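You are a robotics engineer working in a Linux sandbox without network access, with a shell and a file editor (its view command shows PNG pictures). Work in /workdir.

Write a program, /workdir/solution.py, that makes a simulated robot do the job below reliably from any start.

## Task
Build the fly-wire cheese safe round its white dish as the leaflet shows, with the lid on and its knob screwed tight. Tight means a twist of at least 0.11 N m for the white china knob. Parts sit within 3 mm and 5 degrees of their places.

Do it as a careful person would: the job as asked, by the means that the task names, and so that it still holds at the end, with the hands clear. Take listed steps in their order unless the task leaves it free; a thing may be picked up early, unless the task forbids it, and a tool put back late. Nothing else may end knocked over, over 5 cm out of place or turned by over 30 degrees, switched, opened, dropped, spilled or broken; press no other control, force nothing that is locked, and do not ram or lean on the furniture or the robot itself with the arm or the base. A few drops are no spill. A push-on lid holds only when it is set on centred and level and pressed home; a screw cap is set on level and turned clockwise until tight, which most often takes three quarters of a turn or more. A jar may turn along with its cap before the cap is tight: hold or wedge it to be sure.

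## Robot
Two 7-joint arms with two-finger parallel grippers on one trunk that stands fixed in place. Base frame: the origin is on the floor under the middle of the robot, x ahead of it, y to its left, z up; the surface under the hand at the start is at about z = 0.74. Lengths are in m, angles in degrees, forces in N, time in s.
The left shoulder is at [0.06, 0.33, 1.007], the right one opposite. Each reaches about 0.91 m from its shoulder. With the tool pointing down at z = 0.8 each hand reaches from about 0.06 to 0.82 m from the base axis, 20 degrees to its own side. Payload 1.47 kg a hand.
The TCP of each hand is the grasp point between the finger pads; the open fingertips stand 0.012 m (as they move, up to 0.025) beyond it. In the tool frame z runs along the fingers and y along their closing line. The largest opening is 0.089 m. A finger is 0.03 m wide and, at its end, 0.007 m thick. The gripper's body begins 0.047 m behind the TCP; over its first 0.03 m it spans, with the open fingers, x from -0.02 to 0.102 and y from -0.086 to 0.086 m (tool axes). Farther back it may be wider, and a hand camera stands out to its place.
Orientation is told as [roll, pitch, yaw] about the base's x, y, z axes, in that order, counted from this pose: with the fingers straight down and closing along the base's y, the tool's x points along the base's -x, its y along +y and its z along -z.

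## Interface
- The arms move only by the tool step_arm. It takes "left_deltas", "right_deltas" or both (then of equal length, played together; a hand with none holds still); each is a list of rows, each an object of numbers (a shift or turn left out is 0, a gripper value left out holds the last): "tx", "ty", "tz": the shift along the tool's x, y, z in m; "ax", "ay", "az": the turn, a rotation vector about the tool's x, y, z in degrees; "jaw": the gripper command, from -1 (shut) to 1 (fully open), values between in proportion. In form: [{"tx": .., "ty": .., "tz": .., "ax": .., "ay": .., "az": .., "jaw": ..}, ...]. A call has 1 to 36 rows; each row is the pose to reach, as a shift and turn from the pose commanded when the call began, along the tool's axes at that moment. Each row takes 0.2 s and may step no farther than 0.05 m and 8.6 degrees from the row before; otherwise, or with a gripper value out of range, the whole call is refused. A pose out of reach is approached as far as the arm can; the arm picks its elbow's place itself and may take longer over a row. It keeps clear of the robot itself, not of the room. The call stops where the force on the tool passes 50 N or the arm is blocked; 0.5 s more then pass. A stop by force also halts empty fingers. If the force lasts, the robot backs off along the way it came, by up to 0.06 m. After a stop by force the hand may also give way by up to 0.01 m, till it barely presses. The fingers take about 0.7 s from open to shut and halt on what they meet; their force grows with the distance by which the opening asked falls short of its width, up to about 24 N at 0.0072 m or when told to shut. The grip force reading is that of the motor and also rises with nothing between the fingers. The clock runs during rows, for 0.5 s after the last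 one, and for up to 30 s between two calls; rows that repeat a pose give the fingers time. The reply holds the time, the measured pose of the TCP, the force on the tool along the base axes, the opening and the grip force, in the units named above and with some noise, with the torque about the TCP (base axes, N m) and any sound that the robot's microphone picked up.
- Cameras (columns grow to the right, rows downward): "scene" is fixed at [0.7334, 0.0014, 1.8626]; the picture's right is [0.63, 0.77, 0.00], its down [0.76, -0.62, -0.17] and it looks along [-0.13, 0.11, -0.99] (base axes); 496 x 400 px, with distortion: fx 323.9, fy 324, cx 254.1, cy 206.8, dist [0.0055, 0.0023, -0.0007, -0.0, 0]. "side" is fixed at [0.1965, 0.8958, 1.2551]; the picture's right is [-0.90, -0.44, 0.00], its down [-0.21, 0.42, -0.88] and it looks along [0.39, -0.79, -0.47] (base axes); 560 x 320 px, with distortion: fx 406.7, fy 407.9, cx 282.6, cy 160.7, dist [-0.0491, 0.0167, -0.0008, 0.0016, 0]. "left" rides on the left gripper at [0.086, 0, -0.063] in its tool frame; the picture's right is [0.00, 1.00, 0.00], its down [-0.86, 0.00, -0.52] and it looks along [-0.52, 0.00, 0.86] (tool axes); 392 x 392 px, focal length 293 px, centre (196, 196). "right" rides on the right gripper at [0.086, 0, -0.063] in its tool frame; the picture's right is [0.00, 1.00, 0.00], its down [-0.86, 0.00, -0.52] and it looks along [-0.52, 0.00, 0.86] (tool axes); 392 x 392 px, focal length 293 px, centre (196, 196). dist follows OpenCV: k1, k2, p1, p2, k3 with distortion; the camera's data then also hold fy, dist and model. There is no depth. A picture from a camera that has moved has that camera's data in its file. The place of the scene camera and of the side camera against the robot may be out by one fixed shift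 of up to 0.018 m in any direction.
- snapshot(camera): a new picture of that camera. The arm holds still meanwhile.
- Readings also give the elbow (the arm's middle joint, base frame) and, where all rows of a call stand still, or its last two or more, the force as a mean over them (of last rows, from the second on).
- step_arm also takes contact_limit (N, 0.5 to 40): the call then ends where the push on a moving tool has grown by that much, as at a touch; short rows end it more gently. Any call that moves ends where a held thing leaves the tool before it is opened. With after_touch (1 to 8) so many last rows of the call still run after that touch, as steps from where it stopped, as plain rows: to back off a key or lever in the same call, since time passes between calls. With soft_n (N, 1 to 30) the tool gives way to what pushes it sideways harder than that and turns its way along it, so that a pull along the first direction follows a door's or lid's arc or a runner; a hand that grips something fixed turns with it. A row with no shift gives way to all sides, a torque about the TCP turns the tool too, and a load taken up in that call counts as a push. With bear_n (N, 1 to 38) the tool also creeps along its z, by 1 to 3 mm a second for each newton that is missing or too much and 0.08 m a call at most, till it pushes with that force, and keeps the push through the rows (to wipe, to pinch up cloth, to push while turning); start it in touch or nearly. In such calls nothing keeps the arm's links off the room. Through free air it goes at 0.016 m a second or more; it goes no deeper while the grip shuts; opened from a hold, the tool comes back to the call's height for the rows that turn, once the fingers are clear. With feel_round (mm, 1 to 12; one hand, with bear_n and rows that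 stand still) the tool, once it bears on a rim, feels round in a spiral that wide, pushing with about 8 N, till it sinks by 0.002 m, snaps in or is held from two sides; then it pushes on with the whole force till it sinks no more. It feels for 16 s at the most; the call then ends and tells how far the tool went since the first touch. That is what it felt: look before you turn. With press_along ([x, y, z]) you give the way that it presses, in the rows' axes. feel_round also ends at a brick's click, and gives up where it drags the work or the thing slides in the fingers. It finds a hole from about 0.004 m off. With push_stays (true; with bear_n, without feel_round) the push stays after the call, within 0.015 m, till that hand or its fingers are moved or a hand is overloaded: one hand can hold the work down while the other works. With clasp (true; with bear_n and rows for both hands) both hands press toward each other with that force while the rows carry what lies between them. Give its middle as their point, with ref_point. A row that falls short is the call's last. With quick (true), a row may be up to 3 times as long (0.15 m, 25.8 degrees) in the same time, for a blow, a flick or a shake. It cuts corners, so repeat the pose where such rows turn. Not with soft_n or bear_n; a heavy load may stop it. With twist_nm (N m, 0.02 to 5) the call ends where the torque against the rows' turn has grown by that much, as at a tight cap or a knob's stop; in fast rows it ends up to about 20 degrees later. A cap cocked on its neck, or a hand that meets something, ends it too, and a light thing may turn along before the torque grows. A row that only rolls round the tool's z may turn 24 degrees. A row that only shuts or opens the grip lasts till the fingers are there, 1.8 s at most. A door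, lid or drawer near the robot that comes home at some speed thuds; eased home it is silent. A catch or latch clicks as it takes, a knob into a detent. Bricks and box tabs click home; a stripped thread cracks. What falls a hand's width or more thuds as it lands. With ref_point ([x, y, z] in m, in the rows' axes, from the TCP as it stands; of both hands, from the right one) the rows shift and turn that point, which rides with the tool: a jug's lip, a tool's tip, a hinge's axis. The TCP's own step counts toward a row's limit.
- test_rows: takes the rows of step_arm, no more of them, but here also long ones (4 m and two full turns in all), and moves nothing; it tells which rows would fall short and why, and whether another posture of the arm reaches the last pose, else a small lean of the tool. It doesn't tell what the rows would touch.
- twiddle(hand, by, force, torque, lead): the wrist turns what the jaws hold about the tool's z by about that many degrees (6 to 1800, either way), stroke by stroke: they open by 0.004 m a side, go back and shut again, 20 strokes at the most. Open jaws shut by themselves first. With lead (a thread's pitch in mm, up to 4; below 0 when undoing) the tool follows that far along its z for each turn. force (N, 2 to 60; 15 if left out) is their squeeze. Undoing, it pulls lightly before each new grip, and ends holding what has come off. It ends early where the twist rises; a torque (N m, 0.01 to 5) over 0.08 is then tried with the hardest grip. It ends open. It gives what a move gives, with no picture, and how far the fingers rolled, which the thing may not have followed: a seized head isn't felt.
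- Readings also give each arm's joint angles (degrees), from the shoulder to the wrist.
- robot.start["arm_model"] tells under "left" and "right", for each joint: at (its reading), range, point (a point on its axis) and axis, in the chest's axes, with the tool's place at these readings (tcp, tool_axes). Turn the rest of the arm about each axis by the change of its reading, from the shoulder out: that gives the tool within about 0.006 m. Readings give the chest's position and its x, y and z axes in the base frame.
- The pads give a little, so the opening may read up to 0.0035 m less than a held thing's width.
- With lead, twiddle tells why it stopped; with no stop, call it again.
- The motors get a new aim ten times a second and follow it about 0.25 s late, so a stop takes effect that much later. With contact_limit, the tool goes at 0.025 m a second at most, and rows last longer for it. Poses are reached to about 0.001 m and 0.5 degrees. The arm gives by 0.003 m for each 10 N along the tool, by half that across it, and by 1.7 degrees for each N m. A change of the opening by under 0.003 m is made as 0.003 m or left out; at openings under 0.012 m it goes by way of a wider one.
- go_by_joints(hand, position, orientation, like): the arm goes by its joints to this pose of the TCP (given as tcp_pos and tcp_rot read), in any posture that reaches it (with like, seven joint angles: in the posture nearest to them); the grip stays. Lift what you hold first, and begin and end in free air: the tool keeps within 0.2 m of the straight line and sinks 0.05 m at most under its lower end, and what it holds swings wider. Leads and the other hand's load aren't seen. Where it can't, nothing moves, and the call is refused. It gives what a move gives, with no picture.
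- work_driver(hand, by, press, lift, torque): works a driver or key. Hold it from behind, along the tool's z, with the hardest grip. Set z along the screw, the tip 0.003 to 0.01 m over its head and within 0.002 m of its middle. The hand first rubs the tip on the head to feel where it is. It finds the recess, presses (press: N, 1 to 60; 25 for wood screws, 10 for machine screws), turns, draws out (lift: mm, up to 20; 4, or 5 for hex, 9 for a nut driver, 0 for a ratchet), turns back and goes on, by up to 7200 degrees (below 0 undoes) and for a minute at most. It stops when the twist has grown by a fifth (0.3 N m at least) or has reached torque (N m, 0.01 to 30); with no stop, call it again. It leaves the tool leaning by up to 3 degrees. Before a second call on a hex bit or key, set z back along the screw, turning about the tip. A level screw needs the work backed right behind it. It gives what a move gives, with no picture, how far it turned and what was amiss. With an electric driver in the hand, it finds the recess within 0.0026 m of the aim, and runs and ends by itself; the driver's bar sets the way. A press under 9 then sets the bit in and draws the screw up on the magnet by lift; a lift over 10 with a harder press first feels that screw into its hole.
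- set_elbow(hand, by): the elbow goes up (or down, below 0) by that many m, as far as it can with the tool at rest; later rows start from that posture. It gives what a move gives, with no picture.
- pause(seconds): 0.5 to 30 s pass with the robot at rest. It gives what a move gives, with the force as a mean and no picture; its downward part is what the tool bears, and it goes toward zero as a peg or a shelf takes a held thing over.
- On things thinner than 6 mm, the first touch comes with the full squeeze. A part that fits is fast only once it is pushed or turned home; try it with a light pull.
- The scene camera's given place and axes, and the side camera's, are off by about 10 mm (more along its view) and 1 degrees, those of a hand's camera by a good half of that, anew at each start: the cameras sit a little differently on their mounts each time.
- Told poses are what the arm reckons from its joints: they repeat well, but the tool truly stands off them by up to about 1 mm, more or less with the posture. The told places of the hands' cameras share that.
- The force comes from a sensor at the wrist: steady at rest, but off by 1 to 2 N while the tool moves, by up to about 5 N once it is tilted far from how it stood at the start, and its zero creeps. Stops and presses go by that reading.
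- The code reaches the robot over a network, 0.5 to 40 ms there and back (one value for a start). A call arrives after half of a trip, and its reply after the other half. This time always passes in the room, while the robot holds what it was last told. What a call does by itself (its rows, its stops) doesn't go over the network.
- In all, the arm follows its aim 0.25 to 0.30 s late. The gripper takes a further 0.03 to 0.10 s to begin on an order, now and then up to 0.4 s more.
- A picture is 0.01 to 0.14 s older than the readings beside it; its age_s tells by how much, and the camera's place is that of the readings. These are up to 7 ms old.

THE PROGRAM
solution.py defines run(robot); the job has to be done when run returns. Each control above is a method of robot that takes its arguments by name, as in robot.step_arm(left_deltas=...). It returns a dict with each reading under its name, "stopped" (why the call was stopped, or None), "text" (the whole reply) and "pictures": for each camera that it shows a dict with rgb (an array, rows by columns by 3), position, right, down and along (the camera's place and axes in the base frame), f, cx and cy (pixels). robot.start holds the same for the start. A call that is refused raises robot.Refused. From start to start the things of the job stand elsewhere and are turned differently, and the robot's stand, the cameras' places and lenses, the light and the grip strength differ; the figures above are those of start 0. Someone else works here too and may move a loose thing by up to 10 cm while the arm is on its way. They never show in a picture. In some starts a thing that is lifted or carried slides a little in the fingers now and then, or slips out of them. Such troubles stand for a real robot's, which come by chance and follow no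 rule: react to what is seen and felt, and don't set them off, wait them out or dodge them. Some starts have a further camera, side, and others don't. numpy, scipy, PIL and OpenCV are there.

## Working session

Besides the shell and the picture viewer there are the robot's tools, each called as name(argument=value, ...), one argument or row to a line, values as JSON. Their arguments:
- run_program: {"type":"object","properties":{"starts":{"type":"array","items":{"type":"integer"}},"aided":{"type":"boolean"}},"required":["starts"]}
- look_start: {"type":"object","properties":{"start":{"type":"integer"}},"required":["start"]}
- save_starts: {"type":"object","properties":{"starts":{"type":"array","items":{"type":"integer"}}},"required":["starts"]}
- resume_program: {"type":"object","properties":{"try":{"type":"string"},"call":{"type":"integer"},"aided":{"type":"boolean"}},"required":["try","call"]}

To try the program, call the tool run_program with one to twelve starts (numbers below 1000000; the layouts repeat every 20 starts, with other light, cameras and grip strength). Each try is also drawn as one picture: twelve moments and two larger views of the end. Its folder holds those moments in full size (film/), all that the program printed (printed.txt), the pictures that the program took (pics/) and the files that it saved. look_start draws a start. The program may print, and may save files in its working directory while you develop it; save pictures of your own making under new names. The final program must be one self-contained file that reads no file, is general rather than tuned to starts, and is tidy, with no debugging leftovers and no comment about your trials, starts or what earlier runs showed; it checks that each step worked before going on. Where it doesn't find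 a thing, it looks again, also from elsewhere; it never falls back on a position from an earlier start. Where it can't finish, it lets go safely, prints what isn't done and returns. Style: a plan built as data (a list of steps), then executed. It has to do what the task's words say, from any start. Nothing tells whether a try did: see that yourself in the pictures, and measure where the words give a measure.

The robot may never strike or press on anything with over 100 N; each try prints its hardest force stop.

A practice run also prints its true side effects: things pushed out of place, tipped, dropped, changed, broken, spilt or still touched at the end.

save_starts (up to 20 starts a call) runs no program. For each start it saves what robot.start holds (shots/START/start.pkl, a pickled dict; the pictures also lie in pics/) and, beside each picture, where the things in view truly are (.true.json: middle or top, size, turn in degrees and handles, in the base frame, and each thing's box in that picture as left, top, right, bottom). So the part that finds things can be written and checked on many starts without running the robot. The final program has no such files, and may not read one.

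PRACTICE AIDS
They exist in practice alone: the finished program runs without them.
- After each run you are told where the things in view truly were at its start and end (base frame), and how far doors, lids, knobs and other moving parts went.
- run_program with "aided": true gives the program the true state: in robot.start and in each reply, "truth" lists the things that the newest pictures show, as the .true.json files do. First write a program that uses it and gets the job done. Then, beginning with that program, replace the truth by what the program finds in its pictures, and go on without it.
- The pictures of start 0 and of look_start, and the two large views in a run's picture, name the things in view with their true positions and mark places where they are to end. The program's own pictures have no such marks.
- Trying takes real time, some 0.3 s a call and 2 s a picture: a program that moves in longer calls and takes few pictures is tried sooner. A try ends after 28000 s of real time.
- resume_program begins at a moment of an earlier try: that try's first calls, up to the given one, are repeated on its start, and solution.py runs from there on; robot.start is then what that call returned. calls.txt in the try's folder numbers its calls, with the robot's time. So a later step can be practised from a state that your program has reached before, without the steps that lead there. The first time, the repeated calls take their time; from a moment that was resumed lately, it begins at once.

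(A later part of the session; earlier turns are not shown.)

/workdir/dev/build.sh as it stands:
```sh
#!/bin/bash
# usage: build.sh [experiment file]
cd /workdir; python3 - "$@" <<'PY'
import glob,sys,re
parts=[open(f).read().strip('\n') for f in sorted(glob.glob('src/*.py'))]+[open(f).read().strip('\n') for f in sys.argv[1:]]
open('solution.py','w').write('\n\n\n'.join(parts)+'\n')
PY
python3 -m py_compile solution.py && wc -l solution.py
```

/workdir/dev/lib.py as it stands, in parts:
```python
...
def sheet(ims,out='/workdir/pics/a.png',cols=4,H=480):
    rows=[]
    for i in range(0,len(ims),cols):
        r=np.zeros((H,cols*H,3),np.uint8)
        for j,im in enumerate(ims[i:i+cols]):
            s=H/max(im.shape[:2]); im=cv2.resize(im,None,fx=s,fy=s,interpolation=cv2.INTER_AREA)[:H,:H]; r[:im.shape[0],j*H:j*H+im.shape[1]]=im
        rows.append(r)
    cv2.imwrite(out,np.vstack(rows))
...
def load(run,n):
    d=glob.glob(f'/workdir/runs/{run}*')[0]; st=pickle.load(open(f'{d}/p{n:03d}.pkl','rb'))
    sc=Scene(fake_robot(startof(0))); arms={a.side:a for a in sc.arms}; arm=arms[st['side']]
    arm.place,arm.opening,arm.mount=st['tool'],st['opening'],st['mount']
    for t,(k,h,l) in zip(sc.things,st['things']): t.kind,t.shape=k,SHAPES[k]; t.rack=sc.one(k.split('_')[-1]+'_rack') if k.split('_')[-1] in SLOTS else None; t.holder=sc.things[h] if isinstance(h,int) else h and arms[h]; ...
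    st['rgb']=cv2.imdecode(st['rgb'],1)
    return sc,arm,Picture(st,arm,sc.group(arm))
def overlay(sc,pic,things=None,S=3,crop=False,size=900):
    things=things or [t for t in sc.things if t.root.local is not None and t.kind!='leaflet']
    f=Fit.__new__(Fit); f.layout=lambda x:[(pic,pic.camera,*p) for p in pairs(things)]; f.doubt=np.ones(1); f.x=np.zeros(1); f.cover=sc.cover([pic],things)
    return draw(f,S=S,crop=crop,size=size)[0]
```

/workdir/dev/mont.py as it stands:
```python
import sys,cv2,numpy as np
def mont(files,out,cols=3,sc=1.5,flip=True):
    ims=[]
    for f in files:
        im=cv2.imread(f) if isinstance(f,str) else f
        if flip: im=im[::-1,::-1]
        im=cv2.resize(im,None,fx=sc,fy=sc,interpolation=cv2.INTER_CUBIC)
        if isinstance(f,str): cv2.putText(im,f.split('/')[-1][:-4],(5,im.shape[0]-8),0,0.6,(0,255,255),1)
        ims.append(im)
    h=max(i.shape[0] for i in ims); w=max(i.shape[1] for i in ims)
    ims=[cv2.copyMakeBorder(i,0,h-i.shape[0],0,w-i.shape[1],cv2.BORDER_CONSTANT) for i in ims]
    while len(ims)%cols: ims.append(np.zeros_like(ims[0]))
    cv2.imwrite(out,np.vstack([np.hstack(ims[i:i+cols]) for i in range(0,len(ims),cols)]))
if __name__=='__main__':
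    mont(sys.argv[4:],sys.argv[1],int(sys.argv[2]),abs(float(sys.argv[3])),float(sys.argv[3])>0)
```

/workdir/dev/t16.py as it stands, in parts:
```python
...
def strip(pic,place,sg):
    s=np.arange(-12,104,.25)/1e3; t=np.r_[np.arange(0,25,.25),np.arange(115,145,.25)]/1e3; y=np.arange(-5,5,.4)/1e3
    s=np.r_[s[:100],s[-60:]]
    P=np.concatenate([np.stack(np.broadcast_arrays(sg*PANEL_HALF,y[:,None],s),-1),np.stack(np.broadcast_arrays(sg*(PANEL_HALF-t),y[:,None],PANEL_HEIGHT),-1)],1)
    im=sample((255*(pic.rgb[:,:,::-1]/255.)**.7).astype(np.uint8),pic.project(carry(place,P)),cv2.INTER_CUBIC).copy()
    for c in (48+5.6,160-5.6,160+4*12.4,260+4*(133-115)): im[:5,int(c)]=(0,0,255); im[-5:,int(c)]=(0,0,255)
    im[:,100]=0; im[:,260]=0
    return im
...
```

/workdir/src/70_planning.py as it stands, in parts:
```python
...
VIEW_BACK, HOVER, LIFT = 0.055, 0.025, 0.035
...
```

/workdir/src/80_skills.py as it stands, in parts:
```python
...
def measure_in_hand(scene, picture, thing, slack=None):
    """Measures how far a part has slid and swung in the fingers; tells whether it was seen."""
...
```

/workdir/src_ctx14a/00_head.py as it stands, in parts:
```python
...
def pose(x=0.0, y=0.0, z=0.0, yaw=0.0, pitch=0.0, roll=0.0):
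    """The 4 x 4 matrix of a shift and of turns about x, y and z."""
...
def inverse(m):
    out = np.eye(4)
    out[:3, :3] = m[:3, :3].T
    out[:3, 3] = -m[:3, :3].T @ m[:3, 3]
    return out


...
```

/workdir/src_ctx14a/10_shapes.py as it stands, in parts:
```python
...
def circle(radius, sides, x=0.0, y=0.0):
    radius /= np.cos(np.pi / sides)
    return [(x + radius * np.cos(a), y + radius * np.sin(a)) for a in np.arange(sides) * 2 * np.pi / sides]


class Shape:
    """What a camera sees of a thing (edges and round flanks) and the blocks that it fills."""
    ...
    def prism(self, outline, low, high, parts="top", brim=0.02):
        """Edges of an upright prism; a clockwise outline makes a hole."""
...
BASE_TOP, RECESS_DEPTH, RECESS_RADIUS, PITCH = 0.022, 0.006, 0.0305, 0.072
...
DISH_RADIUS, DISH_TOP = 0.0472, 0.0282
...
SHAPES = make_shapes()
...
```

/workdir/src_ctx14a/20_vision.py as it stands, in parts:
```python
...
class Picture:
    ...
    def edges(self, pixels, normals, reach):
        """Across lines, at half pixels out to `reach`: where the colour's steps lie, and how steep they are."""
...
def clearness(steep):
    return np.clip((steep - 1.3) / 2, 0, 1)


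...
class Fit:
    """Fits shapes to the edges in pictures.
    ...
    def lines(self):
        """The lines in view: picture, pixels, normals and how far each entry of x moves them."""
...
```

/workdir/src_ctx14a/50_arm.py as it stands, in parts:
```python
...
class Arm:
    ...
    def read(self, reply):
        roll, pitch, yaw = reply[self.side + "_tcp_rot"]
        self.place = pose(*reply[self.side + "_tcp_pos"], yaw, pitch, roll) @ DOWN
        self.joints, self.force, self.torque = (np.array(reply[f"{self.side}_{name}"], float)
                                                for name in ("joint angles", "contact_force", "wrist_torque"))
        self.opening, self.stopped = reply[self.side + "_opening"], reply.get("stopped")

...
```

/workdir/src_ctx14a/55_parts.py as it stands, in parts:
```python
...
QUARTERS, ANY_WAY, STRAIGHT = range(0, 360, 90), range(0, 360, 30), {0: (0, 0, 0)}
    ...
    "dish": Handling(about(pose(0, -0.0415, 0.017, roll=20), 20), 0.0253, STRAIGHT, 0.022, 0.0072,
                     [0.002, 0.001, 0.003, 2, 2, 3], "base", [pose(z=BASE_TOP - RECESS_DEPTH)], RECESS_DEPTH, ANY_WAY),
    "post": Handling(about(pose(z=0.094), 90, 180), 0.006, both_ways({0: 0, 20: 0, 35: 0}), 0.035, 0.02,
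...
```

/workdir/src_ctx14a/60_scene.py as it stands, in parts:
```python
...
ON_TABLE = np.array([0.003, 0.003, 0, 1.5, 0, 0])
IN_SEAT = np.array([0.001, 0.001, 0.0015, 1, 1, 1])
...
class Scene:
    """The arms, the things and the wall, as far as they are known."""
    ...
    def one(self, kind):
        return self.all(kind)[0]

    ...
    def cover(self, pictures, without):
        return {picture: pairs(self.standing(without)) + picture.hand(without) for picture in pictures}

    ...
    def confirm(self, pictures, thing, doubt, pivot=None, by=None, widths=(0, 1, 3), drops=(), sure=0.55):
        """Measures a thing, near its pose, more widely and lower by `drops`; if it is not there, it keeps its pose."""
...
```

```bash
cd /workdir/dev && cat > di1.py <<'E'
from lib import *
import re
D=[]
for f in sorted(glob.glob('/workdir/runs/*/log.txt')):
    run=f.split('/')[3]
    if int(run[:3])<24: continue
    t=open(f).read()
    if '== put the dish' not in t or '== stand post 1' not in t: continue
    s=t.split('== stand post 1')[0].split('== put the dish')[-1]
    hand=[int(n) for n in re.findall(r'measure_in_hand dish \w+ p(\d+)',s)]
    after=re.findall(r'p(\d+) dish [\d.]+/\d+ \[(.*?)\]',s.split('insert')[-1])
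    if not hand or not after: continue
    n=int(after[0][0])
    try:
        sc,arm,pic=load(run,n); sc2,_,_=load(run,n+1); sc0,arm0,_=load(run,hand[0])
    except Exception as e: continue
    d=sc2.one('dish'); 
    if d.holder is not sc2.one('base'): continue
    x=np.array(after[0][1].split(),float)[:2]/1e3
    place=d.place if np.abs(d.local[:2,3]).max()>1e-6 else d.place@pose(*x)
    tool=pic.tool@pose(z=VIEW_BACK)
    true=(inverse(tool)@place)[:3,3]
    est=re.findall(r'measure_in_hand dish \w+ p\d+ \[(.*?)\]',s)
    e=[np.array(v.split(),float)[:3] for v in est]
    D.append((run,hand,true,tool))
    print(run,'true',(true*1e3).round(1),'prior',(sc0.one('dish').local[:3,3]*1e3).round(1),'first',e[0],'last',e[-1])
pickle.dump(D,open('dish.pkl','wb'))
E
python3 di1.py
```

```text
025_start103 true [  0.2 -33.6  55.8] prior [ -0.2 -33.2  55.3] first [ -0.4 -32.9  54.3] last [ -0.2 -33.8  56.5]
025_start107 true [-0.  34.3 52.5] prior [ 0.2 33.2 55.7] first [-3.  35.9 54.7] last [-0.1 34.5 51.9]
025_start108 true [  1.9 -33.9  56.7] prior [  0.2 -33.2  55.2] first [  0.4 -34.7  52.9] last [  1.3 -34.6  57.2]
025_start111 true [-0.7 34.5 51.9] prior [ 0.2 33.2 54.9] first [-3.9 35.5 55.4] last [-0.8 34.7 52. ]
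025_start112 true [-0.4 35.  52.2] prior [-0.2 33.2 54.8] first [-0.8 35.3 52.4] last [-0.8 35.1 52.7]
025_start77 true [  0.4 -34.6  52.5] prior [ -0.2 -33.2  55. ] first [ -1.  -34.7  52.9] last [ -0.8 -34.4  52.8]
025_start78 true [ 0.9 34.8 52.4] prior [ 0.1 33.2 54.8] first [ 0.4 34.1 52.8] last [ 0.5 34.3 52.6]
025_start81 true [-0.1 35.  52.4] prior [-0.4 33.2 55.2] first [-0.4 35.  53.1] last [-0.4 35.1 53.2]
025_start82 true [-0.2 34.4 52.7] prior [-0.2 33.2 54.9] first [-0.3 34.4 53.6] last [-0.2 34.6 53.4]
025_start84 true [  0.7 -33.9  53.5] prior [  0.1 -33.2  55.3] first [  0.  -32.6  55. ] last [ -0.1 -33.   54.7]
025_start85 true [-0.7 33.3 52.6] prior [ 0.1 33.2 55.3] first [-0.5 34.6 52.7] last [-0.3 34.7 52.5]
025_start99 true [ 0.5 33.2 52.4] prior [ 0.5 33.2 55.2] first [-0.2 33.5 53. ] last [ 0.1 33.5 52.8]
026_start100 true [  0.7 -34.4  53. ] prior [  0.6 -33.2  55.3] first [ -0.4 -34.6  52.9] last [ -0.4 -34.5  52.8]
026_start79 true [ 0.6 33.6 52.7] prior [ 0.  33.2 54.9] first [ 0.2 33.9 53.5] last [ 0.4 34.1 53.1]
026_start83 true [ -0.  -33.9  52.9] prior [  0.4 -33.2  55.4] first [ -0.2 -34.   53. ] last [ -0.2 -34.   52.9]
026_start88 true [  0.7 -34.4  53. ] prior [ -0.2 -33.2  54.9] first [ -2.3 -36.4  56.3] last [  0.6 -34.5  53.2]
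026_start89 true [-0.5 34.9 52. ] prior [-0.1 33.2 54.8] first [-1.2 35.3 52.6] last [-0.8 35.3 52.6]
026_start90 true [-0.7 34.5 53. ] prior [-0.4 33.2 55.4] first [-0.9 34.5 53.3] last [-0.9 34.7 53.3]
026_start93 true [-0.4 35.1 51.9] prior [-0.4 33.2 54.7] first [-0.8 35.  51.7] last [-1.1 35.2 52.1]
026_start94 true [ -0.4 -35.8  52.2] prior [  0.  -33.2  54.8] first [ -0.7 -35.3  52.2] last [ -0.8 -35.3  52.3]
026_start95 true [-1.8 34.8 58.3] prior [ 0.3 33.2 55.2] first [-1.  34.1 54.3] last [-2.6 34.3 59.4]
026_start97 true [-0.3 33.8 52. ] prior [ 0.3 33.2 54.8] first [-3.6 35.9 55.6] last [-0.3 34.4 52.5]
026_start98 true [ 0.5 34.8 52.7] prior [ 0.2 33.2 55.4] first [ 0.8 34.6 53.2] last [ 0.6 34.7 53.3]
028_start101 true [-0.1 34.4 52.2] prior [-0.3 33.2 55.2] first [-3.2 36.6 56.4] last [ 0.1 35.1 53.1]
028_start102 true [ 1.6 34.6 53.3] prior [-0.4 33.2 55.4] first [ 0.2 34.3 53.5] last [ 0.2 34.5 53.4]
028_start104 true [  0.1 -33.8  53.1] prior [  0.5 -33.2  55.4] first [ -3.2 -35.2  56.9] last [ -0.1 -33.9  53.6]
028_start105 true [ 0.4 34.  52.3] prior [ 0.6 33.2 55.1] first [-4.3 36.1 55.9] last [ 0.1 35.2 52.4]
028_start106 true [ -0.1 -33.4  53.3] prior [  0.6 -33.2  55.3] first [ -0.4 -34.3  53.1] last [ -0.  -33.7  53. ]
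028_start109 true [-1.3 34.7 52.8] prior [ 0.1 33.2 55.2] first [-1.2 35.4 52.8] last [-1.2 35.3 52.9]
028_start110 true [-0.6 33.5 53.7] prior [-0.2 33.2 55. ] first [-1.  33.8 54. ] last [-0.9 34.  53.8]
028_start113 true [  0.3 -34.   52. ] prior [  0.4 -33.2  54.9] first [ -0.1 -34.   51.9] last [ -0.  -34.1  51.6]
028_start114 true [  0.3 -35.1  57.5] prior [ -0.3 -33.2  55. ] first [ -1.  -35.3  52.4] last [ -0.3 -34.9  57.2]
028_start115 true [-0.4 34.7 53.6] prior [-0.2 33.2 55. ] first [-3.  35.6 56.1] last [-1.6 35.  55.6]
028_start116 true [  0.6 -34.1  52.8] prior [ -0.2 -33.2  55.1] first [ -3.2 -34.1  54.2] last [ -0.1 -34.1  52.8]
028_start132 true [-0.7 34.7 52.5] prior [-0.1 33.2 55. ] first [-0.8 35.  53. ] last [-0.9 35.1 53.3]
035_start116 true [ 2.7 35.8 52.2] prior [ 0.5 33.2 55.7] first [ 0.5 36.1 55.4] last [ 2.1 35.4 53.2]
037_start113 true [  0.2 -35.   52.4] prior [  0.4 -33.2  55.3] first [ -0.8 -35.1  51.9] last [ -0.8 -35.   51.9]
039_start102 true [ -0.6 -34.7  52. ] prior [ -0.  -33.2  55.1] first [ -0.2 -35.3  52.2] last [ -0.1 -35.1  52.2]
040_start116 true [-0.5 34.9 51.7] prior [ 0.6 33.2 54.8] first [-3.7 37.3 54.7] last [-0.2 35.2 52.1]
041_start104 true [ 0.1 35.1 51.6] prior [-0.3 33.2 55. ] first [-3.7 36.6 55.2] last [-0.4 35.2 52.3]
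043_start102 true [ 0.8 35.1 51.7] prior [-0.5 33.2 55. ] first [ 0.4 35.5 51.9] last [ 0.4 35.3 52. ]
044_start105 true [ -1.  -34.4  51.7] prior [ -0.1 -33.2  55.2] first [ -1.6 -34.5  52.3] last [ -1.5 -34.6  52.2]
045_start106 true [ 0.1 34.8 53.4] prior [-0.1 33.2 55.3] first [-2.6 36.5 56.1] last [-0.4 35.7 55.1]
046_start110 true [-0.1 34.2 53.1] prior [-0.1 33.2 55.4] first [-0.9 34.2 53.9] last [-1.  34.4 53.8]
047_start115 true [ 0.  33.6 53.1] prior [ 0.1 33.2 55.4] first [-0.  34.2 53.1] last [-0.2 34.4 53.2]
052_start128 true [  1.1 -33.9  51.8] prior [ -0.  -33.2  55.2] first [  0.6 -34.9  51.7] last [  0.5 -34.9  51.5]
053_start122 true [ 0.8 34.5 52.8] prior [-0.2 33.2 55.1] first [-0.2 34.2 53.2] last [-0.1 34.5 52.9]
055_start120 true [  0.3 -34.3  52. ] prior [ -0.1 -33.2  54.7] first [ -0.8 -34.5  52.5] last [ -0.8 -34.6  52.2]
056_start121 true [-0.  34.6 52.6] prior [-0.  33.2 55.4] first [-0.  35.1 52.8] last [-0.2 35.3 53. ]
057_start123 true [  0.4 -33.9  52.2] prior [  0.2 -33.2  55.1] first [ -0.3 -33.9  53.5] last [ -0.5 -33.9  53.1]
058_start126 true [  0.4 -33.7  52.3] prior [ -0.5 -33.2  55. ] first [ -0.3 -33.8  52.2] last [ -0.7 -34.4  52.9]
065_start143 true [ -0.1 -34.1  51.7] prior [ -0.2 -33.2  54.3] first [ -0.7 -34.6  51.6] last [ -0.3 -34.5  51.2]
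065_start144 true [  0.2 -33.5  52.3] prior [  0.3 -33.2  55.2] first [  0.  -33.7  53.5] last [  0.  -33.8  53.4]
065_start152 true [-2.3 35.9 54.7] prior [-0.2 33.2 54.9] first [-3.3 37.  55. ] last [-3.1 37.  54.5]
065_start4208 true [  1.2 -34.4  55.2] prior [  0.3 -33.2  55.2] first [  0.  -34.2  53.6] last [  0.1 -34.7  55.2]
065_start5311 true [-1.1 34.  52.4] prior [ 0.2 33.2 55.3] first [-1.  34.4 52.7] last [-1.  34.6 52.6]
068_start144 true [ -0.1 -34.1  52.9] prior [  0.5 -33.2  54.7] first [ -0.7 -33.9  53.4] last [ -0.9 -34.1  53. ]
069_start142 true [ 0.3 33.8 52.2] prior [ 0.4 33.2 54.8] first [-0.1 34.7 53.3] last [ 0.  34.8 53.2]
072_start153 true [  0.6 -34.3  53.3] prior [  0.4 -33.2  55.4] first [ -0.1 -33.4  53.9] last [ -0.1 -33.6  53.4]
072_start160 true [ -0.1 -34.2  52.9] prior [ -0.3 -33.2  55.1] first [ -0.4 -34.1  52.9] last [ -0.3 -34.1  52.5]
079_start164 true [ -0.5 -33.7  57.7] prior [ -0.3 -33.2  55.2] first [ -0.7 -33.9  54.6] last [ -1.2 -33.1  58.8]
080_start164 true [ -0.6 -33.9  54.7] prior [  0.2 -33.2  55. ] first [ -0.5 -33.9  54.4] last [ -0.9 -34.3  55.3]
080_start172 true [-0.6 35.2 52. ] prior [-0.2 33.2 55. ] first [-0.6 35.2 51.8] last [-0.7 35.2 51.9]
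080_start47 true [-0.2 33.7 53. ] prior [ 0.4 33.2 55.1] first [-3.7 35.5 56.3] last [-0.4 33.9 52.9]
080_start77 true [ 0.1 34.1 52.1] prior [ 0.2 33.2 54.8] first [-0.5 33.8 52.6] last [-0.5 34.1 52.5]
```

```bash
cd /workdir/dev && cat > di2.py <<'E'
from lib import *
D=pickle.load(open('dish.pkl','rb'))
D=[(run,[load(run,n) for n in hand],true,tool) for run,hand,true,tool in D]
P=[ls[0][0].one('dish').local.copy() for _,ls,_,_ in D]
def trial(slack,roll=0):
    E=[];F=[]
    for (run,ls,true,tool),prior in zip(D,P):
        local=prior
        for k,(sc,arm,pic) in enumerate(ls):
            d=sc.one('dish'); d.local=local; pic.load={d:d.place}
            measure_in_hand(sc,pic,d,np.array(slack)); local=d.local
            e=(tool[:3,:3]@(local[:3,3]-true))*1e3
            if k==0: F.append(np.hypot(*e[:2]))
        E.append((np.hypot(*e[:2]),e[2],run))
    h=np.array([e[0] for e in E]); F=np.array(F)
    print(slack,f'first: mean {F.mean():.2f} n>2 {(F>2).sum()} | last: mean {h.mean():.2f} n>1.5 {(h>1.5).sum()} dz max {max(abs(e[1]) for e in E):.1f}',[(round(float(a),1),r) for a,_,r in sorted(E)[-4:]],flush=True)
for s in eval(sys.argv[1]): trial(s)
E
(OMP_NUM_THREADS=1 python3 di2.py "[[0.002,0.001,0.003,2,2,3],[0.0005,0.001,0.003,0.5,2,3]]" > /tmp/a1.txt 2>&1 & OMP_NUM_THREADS=1 python3 di2.py "[[0.0002,0.001,0.003,0,2,3],[0,0.001,0.003,0,2,3]]" > /tmp/a2.txt 2>&1; wait); cat /tmp/a1.txt /tmp/a2.txt
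```

```text
[0.002, 0.001, 0.003, 2, 2, 3] first: mean 1.48 n>2 14 | last: mean 0.71 n>1.5 0 dz max 1.8 [(1.4, '028_start102'), (1.4, '025_start85'), (1.5, '028_start115'), (1.5, '045_start106')]
[0.0005, 0.001, 0.003, 0.5, 2, 3] first: mean 0.91 n>2 6 | last: mean 0.83 n>1.5 3 dz max 3.2 [(1.4, '025_start85'), (2.0, '065_start152'), (4.0, '025_start111'), (4.9, '026_start89')]
[0.0002, 0.001, 0.003, 0, 2, 3] first: mean 0.82 n>2 3 | last: mean 0.72 n>1.5 2 dz max 2.3 [(1.4, '058_start126'), (1.4, '025_start85'), (1.7, '065_start4208'), (2.3, '065_start152')]
[0, 0.001, 0.003, 0, 2, 3] first: mean 1.19 n>2 8 | last: mean 1.20 n>1.5 16 dz max 5.0 [(2.7, '028_start102'), (2.7, '065_start152'), (2.9, '068_start144'), (5.5, '026_start95')]
```

```bash
cd /workdir/dev && cat > di3.py <<'E'
from lib import *
D={d[0]:d for d in pickle.load(open('dish.pkl','rb'))}
ims=[]
for run in ['080_start47','041_start104','026_start89']:
    _,hand,true,tool=D[run]
    sc,arm,pic=load(run,hand[0]); d=sc.one('dish')
    for n in (hand[1],hand[-1]+0):
        d.local=load(run,n)[0].one('dish').local; print(run,n,(d.local[:3,3]*1e3).round(1))
        im=overlay(sc,pic,[d],S=3,crop=False,size=1200); ims.append(im)
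sheet(ims[0::2]+ims[1::2],cols=3,H=640)
E
python3 di3.py
```

```text
080_start47 11 [-3.7 35.5 56.3]
080_start47 12 [-0.5 33.9 53. ]
041_start104 17 [-3.7 36.6 55.2]
041_start104 18 [-0.4 35.2 52.3]
026_start89 11 [-1.2 35.3 52.6]
026_start89 12 [-0.9 35.2 52.3]
```

View /workdir/pics/a.png

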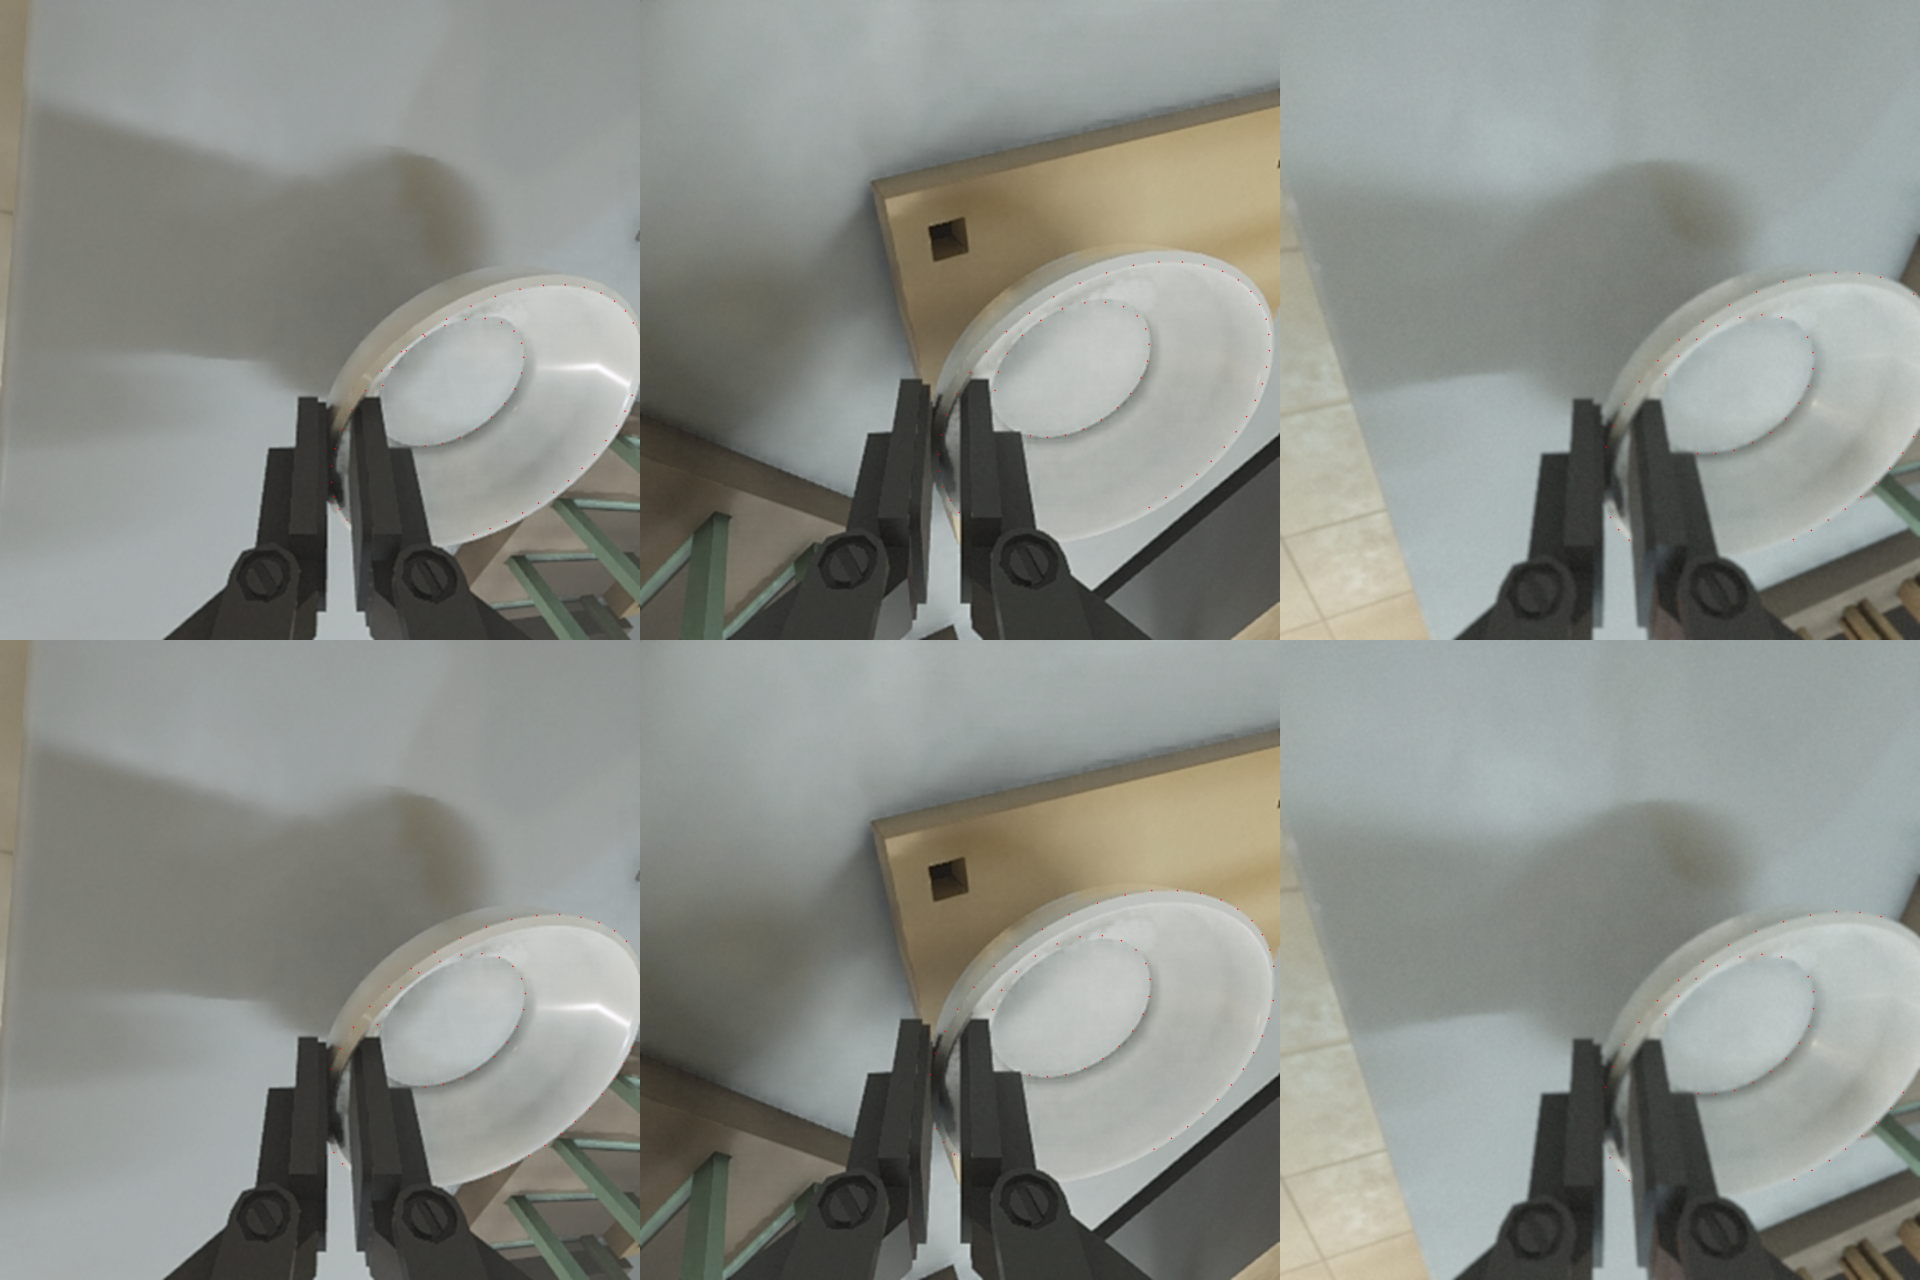

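```bash
cd /workdir/dev && cat > di4.py <<'E'
from lib import *
D=pickle.load(open('dish.pkl','rb'))
L=[]
for run,hand,true,tool in D[::2]:
    sc,arm,pic=load(run,hand[-1]); d=sc.one('dish'); measure_in_hand(sc,pic,d); L.append((sc,pic,d))
for r in np.arange(0.0435,0.0476,0.0003):
    sh=Shape("white",rounding=0,hollow=True).prism(circle(r,48),0.008,DISH_TOP); sh.blocks=SHAPES['dish'].blocks
    S=[]
    for sc,pic,d in L:
        f=Fit.__new__(Fit); f.layout=lambda x:[(pic,pic.camera,sh,d.place)]; f.doubt=np.ones(1); f.x=np.zeros(1); f.cover=sc.cover([pic],[d])
        for p,px,n,_ in f.lines():
            o,st=p.edges(px,n,2); S.append((clearness(st)*(np.abs(o)<0.6)).max(1).mean())
    print(f'{r:.4f} {np.mean(S):.2f}',end=' | ')
E
python3 di4.py
```

```text
0.0435 0.30 | 0.0438 0.31 | 0.0441 0.26 | 0.0444 0.23 | 0.0447 0.25 | 0.0450 0.31 | 0.0453 0.31 | 0.0456 0.24 | 0.0459 0.13 | 0.0462 0.08 | 0.0465 0.08 | 0.0468 0.23 | 0.0471 0.88 | 0.0474 0.73 | 
```

```bash
cd /workdir/dev && cat > di4.py <<'E'
from lib import *
D=pickle.load(open('dish.pkl','rb'))
L=[]
for run,hand,true,tool in D[::2]:
    sc,arm,pic=load(run,hand[-1]); d=sc.one('dish'); measure_in_hand(sc,pic,d); L.append((sc,pic,d))
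rs=np.arange(0.0432,0.0468,0.0003); print('      ',*[f'{r*1e3:.1f}' for r in rs])
for z in np.arange(0.0262,0.0312,0.0004):
  row=[]
  for r in rs:
    sh=Shape("white",rounding=0,hollow=True).prism(circle(r,48),0.008,z); sh.blocks=SHAPES['dish'].blocks
    S=[]
    for sc,pic,d in L:
        f=Fit.__new__(Fit); f.layout=lambda x:[(pic,pic.camera,sh,d.place)]; f.doubt=np.ones(1); f.x=np.zeros(1); f.cover=sc.cover([pic],[d])
        for p,px,n,_ in f.lines():
            o,st=p.edges(px,n,2); S.append((clearness(st)*(np.abs(o)<0.6)).max(1).mean())
    row.append(f'{np.mean(S):.2f}')
  print(f'{z*1e3:.1f}  ',*row)
E
python3 di4.py
```

```text
       43.2 43.5 43.8 44.1 44.4 44.7 45.0 45.3 45.6 45.9 46.2 46.5
26.2   0.11 0.08 0.08 0.08 0.06 0.06 0.05 0.13 0.25 0.25 0.22 0.17
26.6   0.13 0.09 0.08 0.08 0.08 0.07 0.06 0.08 0.15 0.31 0.36 0.26
27.0   0.17 0.11 0.10 0.08 0.09 0.09 0.10 0.15 0.15 0.17 0.33 0.38
27.4   0.26 0.16 0.12 0.12 0.14 0.17 0.16 0.15 0.15 0.15 0.18 0.50
27.8   0.21 0.26 0.22 0.22 0.20 0.17 0.16 0.20 0.25 0.27 0.23 0.16
28.2   0.20 0.30 0.31 0.26 0.23 0.25 0.31 0.31 0.24 0.13 0.08 0.08
28.6   0.22 0.26 0.31 0.37 0.42 0.36 0.26 0.19 0.12 0.12 0.28 0.34
29.0   0.32 0.34 0.37 0.35 0.28 0.31 0.28 0.33 0.32 0.31 0.27 0.13
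29.4   0.34 0.28 0.23 0.29 0.31 0.35 0.60 0.53 0.19 0.10 0.08 0.10
29.8   0.25 0.29 0.32 0.39 0.43 0.30 0.36 0.50 0.15 0.08 0.12 0.14
30.2   0.36 0.39 0.34 0.29 0.27 0.28 0.28 0.36 0.34 0.14 0.10 0.10
30.6   0.29 0.25 0.25 0.25 0.23 0.24 0.28 0.26 0.27 0.27 0.14 0.09
31.0   0.25 0.23 0.20 0.22 0.21 0.23 0.24 0.23 0.22 0.24 0.28 0.16
```

```bash
cd /workdir/dev && sed -i 's/rs=np.arange(0.0432,0.0468,0.0003)/rs=np.arange(0.0448,0.0455,0.0001)/; s/np.arange(0.0262,0.0312,0.0004)/np.arange(0.0293,0.0299,0.0001)/' di4.py && python3 di4.py; grep -n -A3 'dish = Shape' ../src/10_shapes.py
```

```text
       44.8 44.9 45.0 45.1 45.2 45.3 45.4
29.3   0.42 0.49 0.57 0.58 0.56 0.49 0.42
29.4   0.42 0.50 0.60 0.63 0.62 0.53 0.40
29.5   0.39 0.47 0.60 0.66 0.61 0.51 0.36
29.6   0.36 0.43 0.54 0.60 0.58 0.52 0.36
29.7   0.32 0.33 0.45 0.55 0.55 0.50 0.40
29.8   0.27 0.28 0.36 0.47 0.52 0.50 0.41
176:    dish = Shape("white", rounding=0, hollow=True).prism(circle(DISH_RADIUS, 48), 0.008, DISH_TOP)
177-    dish.prism(circle(0.0253, 24), -0.02, 0.0064)
178-    dish.block(0.021, 0.021, 0, 0.008).disc(DISH_RADIUS - 0.001, 0.008, DISH_TOP)
179-
```

```bash
cd /workdir/dev && cat > di5.py <<'E'
from lib import *
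import re
D=pickle.load(open('dish.pkl','rb'))
# first attempts that missed: truth taken as the usual pose in the fingers
for run in ['026_start93','051_start127']:
    try: t=open(f'/workdir/runs/{run}/log.txt').read()
    except Exception: continue
    s=t.split('== put the dish')[1].split('lower')[0]; hand=[int(n) for n in re.findall(r'measure_in_hand dish \w+ p(\d+)',s)]
    sc,arm,pic=load(run,hand[-1]); y=np.sign(sc.one('dish').local[1,3]); D.append((run+'*',hand,np.array([0,y*.0345,.0525]),pic.tool))
D=[(run,[load(run.strip('*'),n) for n in hand],true,tool,load(run.strip('*'),hand[0]-1),load(run.strip('*'),hand[-1]+1)) for run,hand,true,tool in D]
P=[d[1][0][0].one('dish').local.copy() for d in D]
T=[d[4][0].one('dish').local.copy() for d in D]
S=[(d[5][0].one('dish').local.copy(),d[5][0].one('base').local.copy()) for d in D]
def shape(n):
    dish = Shape("white", rounding=0, hollow=True).prism(circle(DISH_RADIUS, 48), 0.008, DISH_TOP)
    if n: dish.prism(circle(0.0451,n)[::-1],0.008,0.0295,brim=0.0025)
    dish.prism(circle(0.0253, 24), -0.02, 0.0064); dish.blocks=SHAPES['dish'].blocks; return dish
_m=Scene.measure; SUP=[]
def m(*a,**k): f=_m(*a,**k); SUP.append(f.support); return f
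Scene.measure=m
def trial(slack,n):
    E=[];F=[];A=[];B=[];H=[];sh=shape(n)
    for (run,ls,true,tool,before,after),prior,t0,(s0,b0) in zip(D,P,T,S):
        local=prior
        for k,(sc,arm,pic) in enumerate(ls):
            d=sc.one('dish'); d.local=local; d.shape=sh; pic.load={d:d.place}; SUP.clear()
            ok=measure_in_hand(sc,pic,d,np.array(slack)); local=d.local; H.append(max(SUP)*ok)
            e=(tool[:3,:3]@(local[:3,3]-true))*1e3
            if k==0: F.append(np.hypot(*e[:2]))
        E.append((np.hypot(*e[:2]),e[2],run))
        sc,arm,pic=before; d=sc.one('dish'); d.shape=sh; d.local=t0; SUP.clear(); ok=sc.confirm([pic],d,ON_TABLE); A.append(max(SUP)*ok)
        if '*' not in run:
            sc,arm,pic=after; d=sc.one('dish'); d.shape=sh; d.local=s0; sc.one('base').local=b0; sc.confirm([pic],sc.one('base'),ON_TABLE); SUP.clear(); ok=sc.confirm([pic],d,IN_SEAT,sure=.65); B.append(max(SUP)*ok)
    h=np.array([e[0] for e in E]); F=np.array(F)
    print(slack,n,f'first: mean {F.mean():.2f} n>2 {(F>2).sum()} | last: mean {h.mean():.2f} n>1.5 {(h>1.5).sum()} dz max {max(abs(e[1]) for e in E):.1f}',[(round(float(a),1),r) for a,_,r in sorted(E)[-4:]])
    print('   lowest supports: hand',np.sort(H)[:3].round(2),'table',np.sort(A)[:3].round(2),'seat',np.sort(B)[:3].round(2),flush=True)
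for s,n in eval(sys.argv[1]): trial(s,n)
E
(OMP_NUM_THREADS=1 python3 di5.py "[([0.002,0.001,0.003,2,2,3],0),([0.002,0.001,0.003,2,2,3],48),([0.002,0.001,0.003,2,2,3],24)]" > /tmp/a1.txt 2>&1 & OMP_NUM_THREADS=1 python3 di5.py "[([0.001,0.001,0.003,1,2,3],48),([0.001,0.001,0.003,1,2,3],32),([0.0007,0.001,0.003,0,2,3],32)]" > /tmp/a2.txt 2>&1; wait); cat /tmp/a1.txt /tmp/a2.txt
```

```text
[0.002, 0.001, 0.003, 2, 2, 3] 0 first: mean 1.52 n>2 15 | last: mean 0.77 n>1.5 1 dz max 1.8 [(1.4, '025_start85'), (1.5, '028_start115'), (1.5, '045_start106'), (4.6, '026_start93*')]
   lowest supports: hand [0.64 0.64 0.65] table [0.46 0.57 0.67] seat [0.86 0.86 0.86]
[0.002, 0.001, 0.003, 2, 2, 3] 48 first: mean 0.71 n>2 2 | last: mean 0.67 n>1.5 3 dz max 2.3 [(1.4, '025_start85'), (1.9, '028_start115'), (2.4, '065_start152'), (2.8, '047_start115')]
   lowest supports: hand [0.61 0.63 0.63] table [0.44 0.59 0.63] seat [0.67 0.73 0.73]
[0.002, 0.001, 0.003, 2, 2, 3] 24 first: mean 0.73 n>2 1 | last: mean 0.71 n>1.5 3 dz max 2.4 [(1.4, '025_start85'), (2.1, '065_start152'), (2.3, '028_start115'), (3.1, '047_start115')]
   lowest supports: hand [0.63 0.63 0.64] table [0.43 0.61 0.64] seat [0.69 0.74 0.76]
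[0.001, 0.001, 0.003, 1, 2, 3] 48 first: mean 0.69 n>2 2 | last: mean 0.68 n>1.5 3 dz max 2.5 [(1.4, '025_start85'), (2.2, '065_start152'), (2.5, '028_start115'), (2.8, '047_start115')]
   lowest supports: hand [0.61 0.61 0.62] table [0.44 0.59 0.63] seat [0.67 0.73 0.73]
[0.001, 0.001, 0.003, 1, 2, 3] 32 first: mean 0.73 n>2 3 | last: mean 0.70 n>1.5 4 dz max 2.3 [(2.0, '028_start115'), (2.2, '035_start116'), (2.3, '065_start152'), (2.9, '047_start115')]
   lowest supports: hand [0.6  0.62 0.62] table [0.46 0.55 0.62] seat [0.66 0.69 0.72]
[0.0007, 0.001, 0.003, 0, 2, 3] 32 first: mean 0.69 n>2 2 | last: mean 0.66 n>1.5 2 dz max 2.2 [(1.3, '058_start126'), (1.4, '025_start85'), (2.3, '065_start152'), (3.0, '047_start115')]
   lowest supports: hand [0.57 0.58 0.6 ] table [0.46 0.55 0.62] seat [0.66 0.69 0.72]
```

```bash
cd /workdir/dev && (OMP_NUM_THREADS=1 python3 di5.py "[([0.0002,0.001,0.003,0,2,3],0),([0.0003,0.001,0.003,0,2,3],0),([0.0002,0.0005,0.003,0,2,3],0)]" > /tmp/a1.txt 2>&1 & OMP_NUM_THREADS=1 python3 di5.py "[([0.0003,0.0005,0.003,0,2,3],48),([0.0002,0.001,0.003,0,2,3],48),([0.0003,0.0003,0.003,0,2,3],0)]" > /tmp/a2.txt 2>&1; wait); cat /tmp/a1.txt /tmp/a2.txt | grep -v lowest; grep -h 'dish' ../runs/047_start115/log.txt | cut -c1-120 | head -40
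```

```text
[0.0002, 0.001, 0.003, 0, 2, 3] 0 first: mean 0.81 n>2 3 | last: mean 0.71 n>1.5 2 dz max 2.3 [(1.4, '058_start126'), (1.4, '025_start85'), (1.7, '065_start4208'), (2.3, '065_start152')]
[0.0003, 0.001, 0.003, 0, 2, 3] 0 first: mean 0.82 n>2 3 | last: mean 0.72 n>1.5 2 dz max 2.2 [(1.3, '028_start102'), (1.4, '025_start85'), (1.8, '047_start115'), (2.3, '065_start152')]
[0.0002, 0.0005, 0.003, 0, 2, 3] 0 first: mean 0.86 n>2 3 | last: mean 0.73 n>1.5 3 dz max 2.3 [(1.4, '058_start126'), (1.7, '065_start4208'), (2.2, '028_start109'), (2.3, '065_start152')]
[0.0003, 0.0005, 0.003, 0, 2, 3] 48 first: mean 0.70 n>2 2 | last: mean 0.64 n>1.5 2 dz max 2.3 [(1.2, '058_start126'), (1.4, '025_start85'), (2.4, '065_start152'), (2.6, '047_start115')]
[0.0002, 0.001, 0.003, 0, 2, 3] 48 first: mean 0.74 n>2 2 | last: mean 0.62 n>1.5 1 dz max 2.3 [(1.3, '058_start126'), (1.4, '065_start4208'), (1.4, '025_start85'), (2.4, '065_start152')]
[0.0003, 0.0003, 0.003, 0, 2, 3] 0 first: mean 0.85 n>2 2 | last: mean 0.73 n>1.5 1 dz max 2.2 [(1.4, '025_start85'), (1.4, '040_start116'), (1.5, '058_start126'), (2.3, '065_start152')]
34    p1 dish 0.74/123 [-3.6  0.8 -0. ]
34    p1 dish 0.73/123 [-3.6  0.8 -0. ]
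34    p1 dish 0.73/123 [-3.7  0.8 -0. ]
95 == put the dish into the recess
101    p11 dish 0.72/67 [ 1.6 -0.5  0. ]
101    p11 dish 0.73/67 [ 1.6 -0.5  0. ]
101    p11 dish 0.72/67 [ 1.6 -0.5  0. ]
106   take dish left tilt 20 w=7.3 at [760.  460.3] q=[-19.  51.   0.  75.  25.  49.   5.]
109    p12 dish@hand 0.15/45 [-0.3 -0.2  0.4  0.5  0.6 -0.4]
109    p12 dish@hand 0.64/45 [-2.3  1.2  0.9  2.   1.2 -3.2]
109    p12 dish@hand 0.72/43 [-2.9  1.4  2.2  2.3  0.8 -3.7]
109    p12 dish@hand 0.66/46 [-1.4  1.5 -3.2  1.1  0.2 -5.1]
109    p12 dish@hand 0.30/46 [-2.9 -0.6 -2.4  1.7 -1.5 -0.7]
109    p12 dish@hand 0.13/58 [ 1.3 -0.2  4.3 -0.5  1.3  5.2]
109   measure_in_hand dish True p12 [  -3.7   36.4   54.8 -153.2  -59.1   -6.5]
117 DROPPED dish
118   insert RAISED Trouble('the dish has slipped out of the fingers')
148    p13 dish 0.96/118 [10.4  1.5 -5.7  0.  -9.4  6.2]
148    p13 dish 0.97/119 [ 0.3  0.  -0.4 -0.  -0.7  0.2]
148    p13 dish 0.97/118 [-1.4  1.4 -5.   0.  -9.8  6.1]
148    p13 dish 0.97/119 [ 0.2  0.1 -0.2 -0.  -0.4  0.3]
148    p13 dish 0.83/142 [ 19.9   1.5 -23.8   0.   -1.1   7. ]
148    p13 dish 0.92/118 [ 1.7 -0.2 -2.4  0.  -5.8 -0.3]
148    p13 dish 0.96/118 [10.4  1.5 -5.7  0.  -9.4  6.2]
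148    p13 dish 0.97/119 [ 0.3  0.  -0.4 -0.  -0.7  0.2]
148    p13 dish 0.97/118 [-1.4  1.4 -5.   0.  -9.8  6.1]
148    p13 dish 0.97/119 [ 0.2  0.1 -0.2 -0.  -0.4  0.3]
148    p13 dish 0.83/142 [ 19.9   1.5 -23.8   0.   -1.1   7. ]
148    p13 dish 0.92/118 [ 1.7 -0.2 -2.4  0.  -5.8 -0.3]
148 == put the dish into the recess
163    p19 dish 0.83/68 [ 1.4 -0.6 -0.4  0.  -0.7 -0.3]
163    p19 dish 0.83/68 [ 1.4 -0.6 -0.4  0.  -0.7 -0.3]
163    p19 dish 0.84/68 [ 1.4 -0.6 -0.4  0.  -0.7 -0.3]
167   take dish left tilt 20 w=7.3 at [738.2 277. ] q=[ -4.  46.   2.  63.  12.  68. -28.]
170    p20 dish@hand 0.30/46 [ 0.2  0.4 -0.7 -0.2 -0.3 -0.3]
170    p20 dish@hand 0.75/43 [-0.3 -1.2  0.3  0.6  1.1 -4.4]
170    p20 dish@hand 0.73/43 [-0.2 -1.2  0.3  0.6  1.1 -4.4]
170    p20 dish@hand 0.73/43 [-0.4  0.4 -5.5  0.6  1.1 -4.4]
170    p20 dish@hand 0.29/48 [-2.5  0.2 -0.6  1.5 -1.3 -3.6]
170    p20 dish@hand 0.28/54 [-1.8  0.3  1.7  2.   1.4  5.6]
```

```bash
cd /workdir && python3 - <<'E'
p='src/55_parts.py'; t=open(p).read()
old='[0.002, 0.001, 0.003, 2, 2, 3], "base", [pose(z=BASE_TOP - RECESS_DEPTH)], RECESS_DEPTH, ANY_WAY),'
assert old in t
t=t.replace(old,'[0.0002, 0.001, 0.003, 0, 2, 3],\n                     "base", [pose(z=BASE_TOP - RECESS_DEPTH)], RECESS_DEPTH, ANY_WAY),')
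open(p,'w').write(t)
E
sed -n '/"dish": Handling/,+3p' src/55_parts.py; ls runs/078_start166/pics | grep png | head -32 | tr '\n' ' '; echo; sed -n 22,50p runs/078_start166/calls.txt | tr '\n' ';'
```

```text
    "dish": Handling(about(pose(0, -0.0415, 0.017, roll=20), 20), 0.0253, STRAIGHT, 0.022, 0.0072,
                     [0.0002, 0.001, 0.003, 0, 2, 3],
                     "base", [pose(z=BASE_TOP - RECESS_DEPTH)], RECESS_DEPTH, ANY_WAY),
    "post": Handling(about(pose(z=0.094), 90, 180), 0.006, both_ways({0: 0, 20: 0, 35: 0}), 0.035, 0.02,
000_left.png 000_right.png 000_scene.png 000_side.png 008_left.png 012_left.png 016_left.png 022_right.png 025_right.png 029_right.png 036_left.png 047_left.png 050_left.png 054_left.png 060_right.png 063_right.png 067_right.png 074_left.png 081_left.png 087_left.png 092_left.png 099_left.png 104_left.png 111_left.png 117_left.png 122_left.png 129_left.png 135_left.png 140_left.png 146_left.png 150_left.png 154_left.png 
22 35.7 s go_by_joints;23 36.7 s pause;24 36.7 s snapshot;25 54.5 s step_arm;26 57.4 s go_by_joints;27 59.6 s go_by_joints;28 60.6 s pause;29 60.6 s snapshot;30 61.5 s step_arm;31 64.3 s step_arm;32 65.4 s step_arm;33 66.6 s step_arm;34 67.7 s step_arm;35 69.3 s step_arm;36 71.2 s go_by_joints;37 72.2 s pause;38 72.2 s snapshot;39 74.7 s go_by_joints;40 75.7 s pause;41 75.7 s snapshot;42 80.0 s go_by_joints;43 81.1 s pause;44 81.1 s snapshot;45 82.0 s step_arm;46 84.9 s go_by_joints;47 87.0 s go_by_joints;48 88.0 s pause;49 88.0 s snapshot;50 90.5 s go_by_joints;
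```

```bash
cd /workdir && python3 - <<'E'
import cv2,numpy as np
ims=[cv2.imread(f'runs/078_start166/pics/{n}_left.png') for n in ('016','054','036','074')]
cv2.imwrite('/tmp/m.png',np.hstack(ims))
E
dev/build.sh dev/dbg.py
```

```text
1973 solution.py
```

View /tmp/m.png

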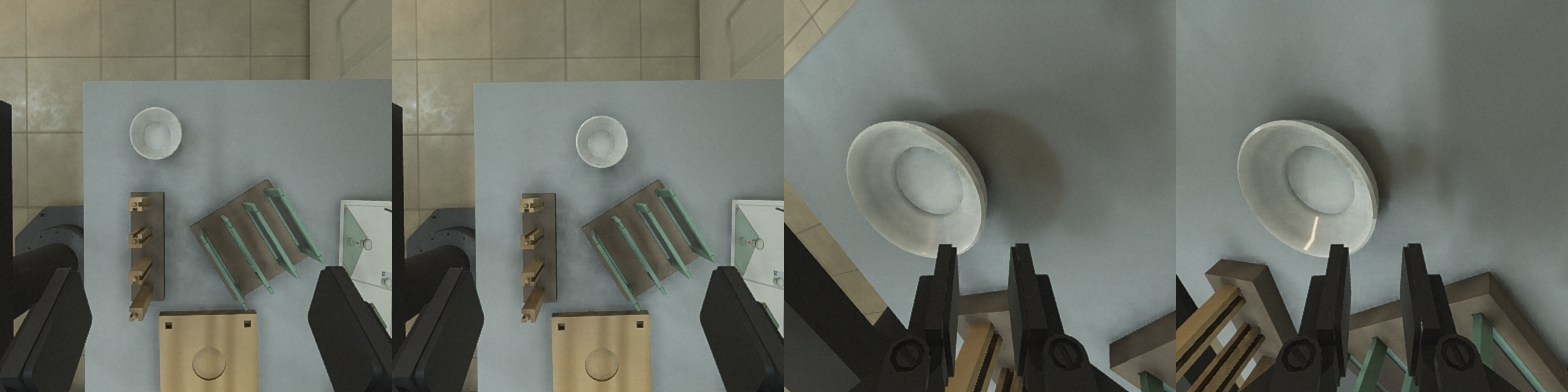

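```bash
cd /workdir && dev/build.sh && awk 'length>120' solution.py | wc -l && cp -r src src_ctx15a && cp solution.py /tmp/solution_081.py && python3 -m pyflakes solution.py 2>&1 | head
```

```text
1905 solution.py
0
python3.13: No module named pyflakes
```

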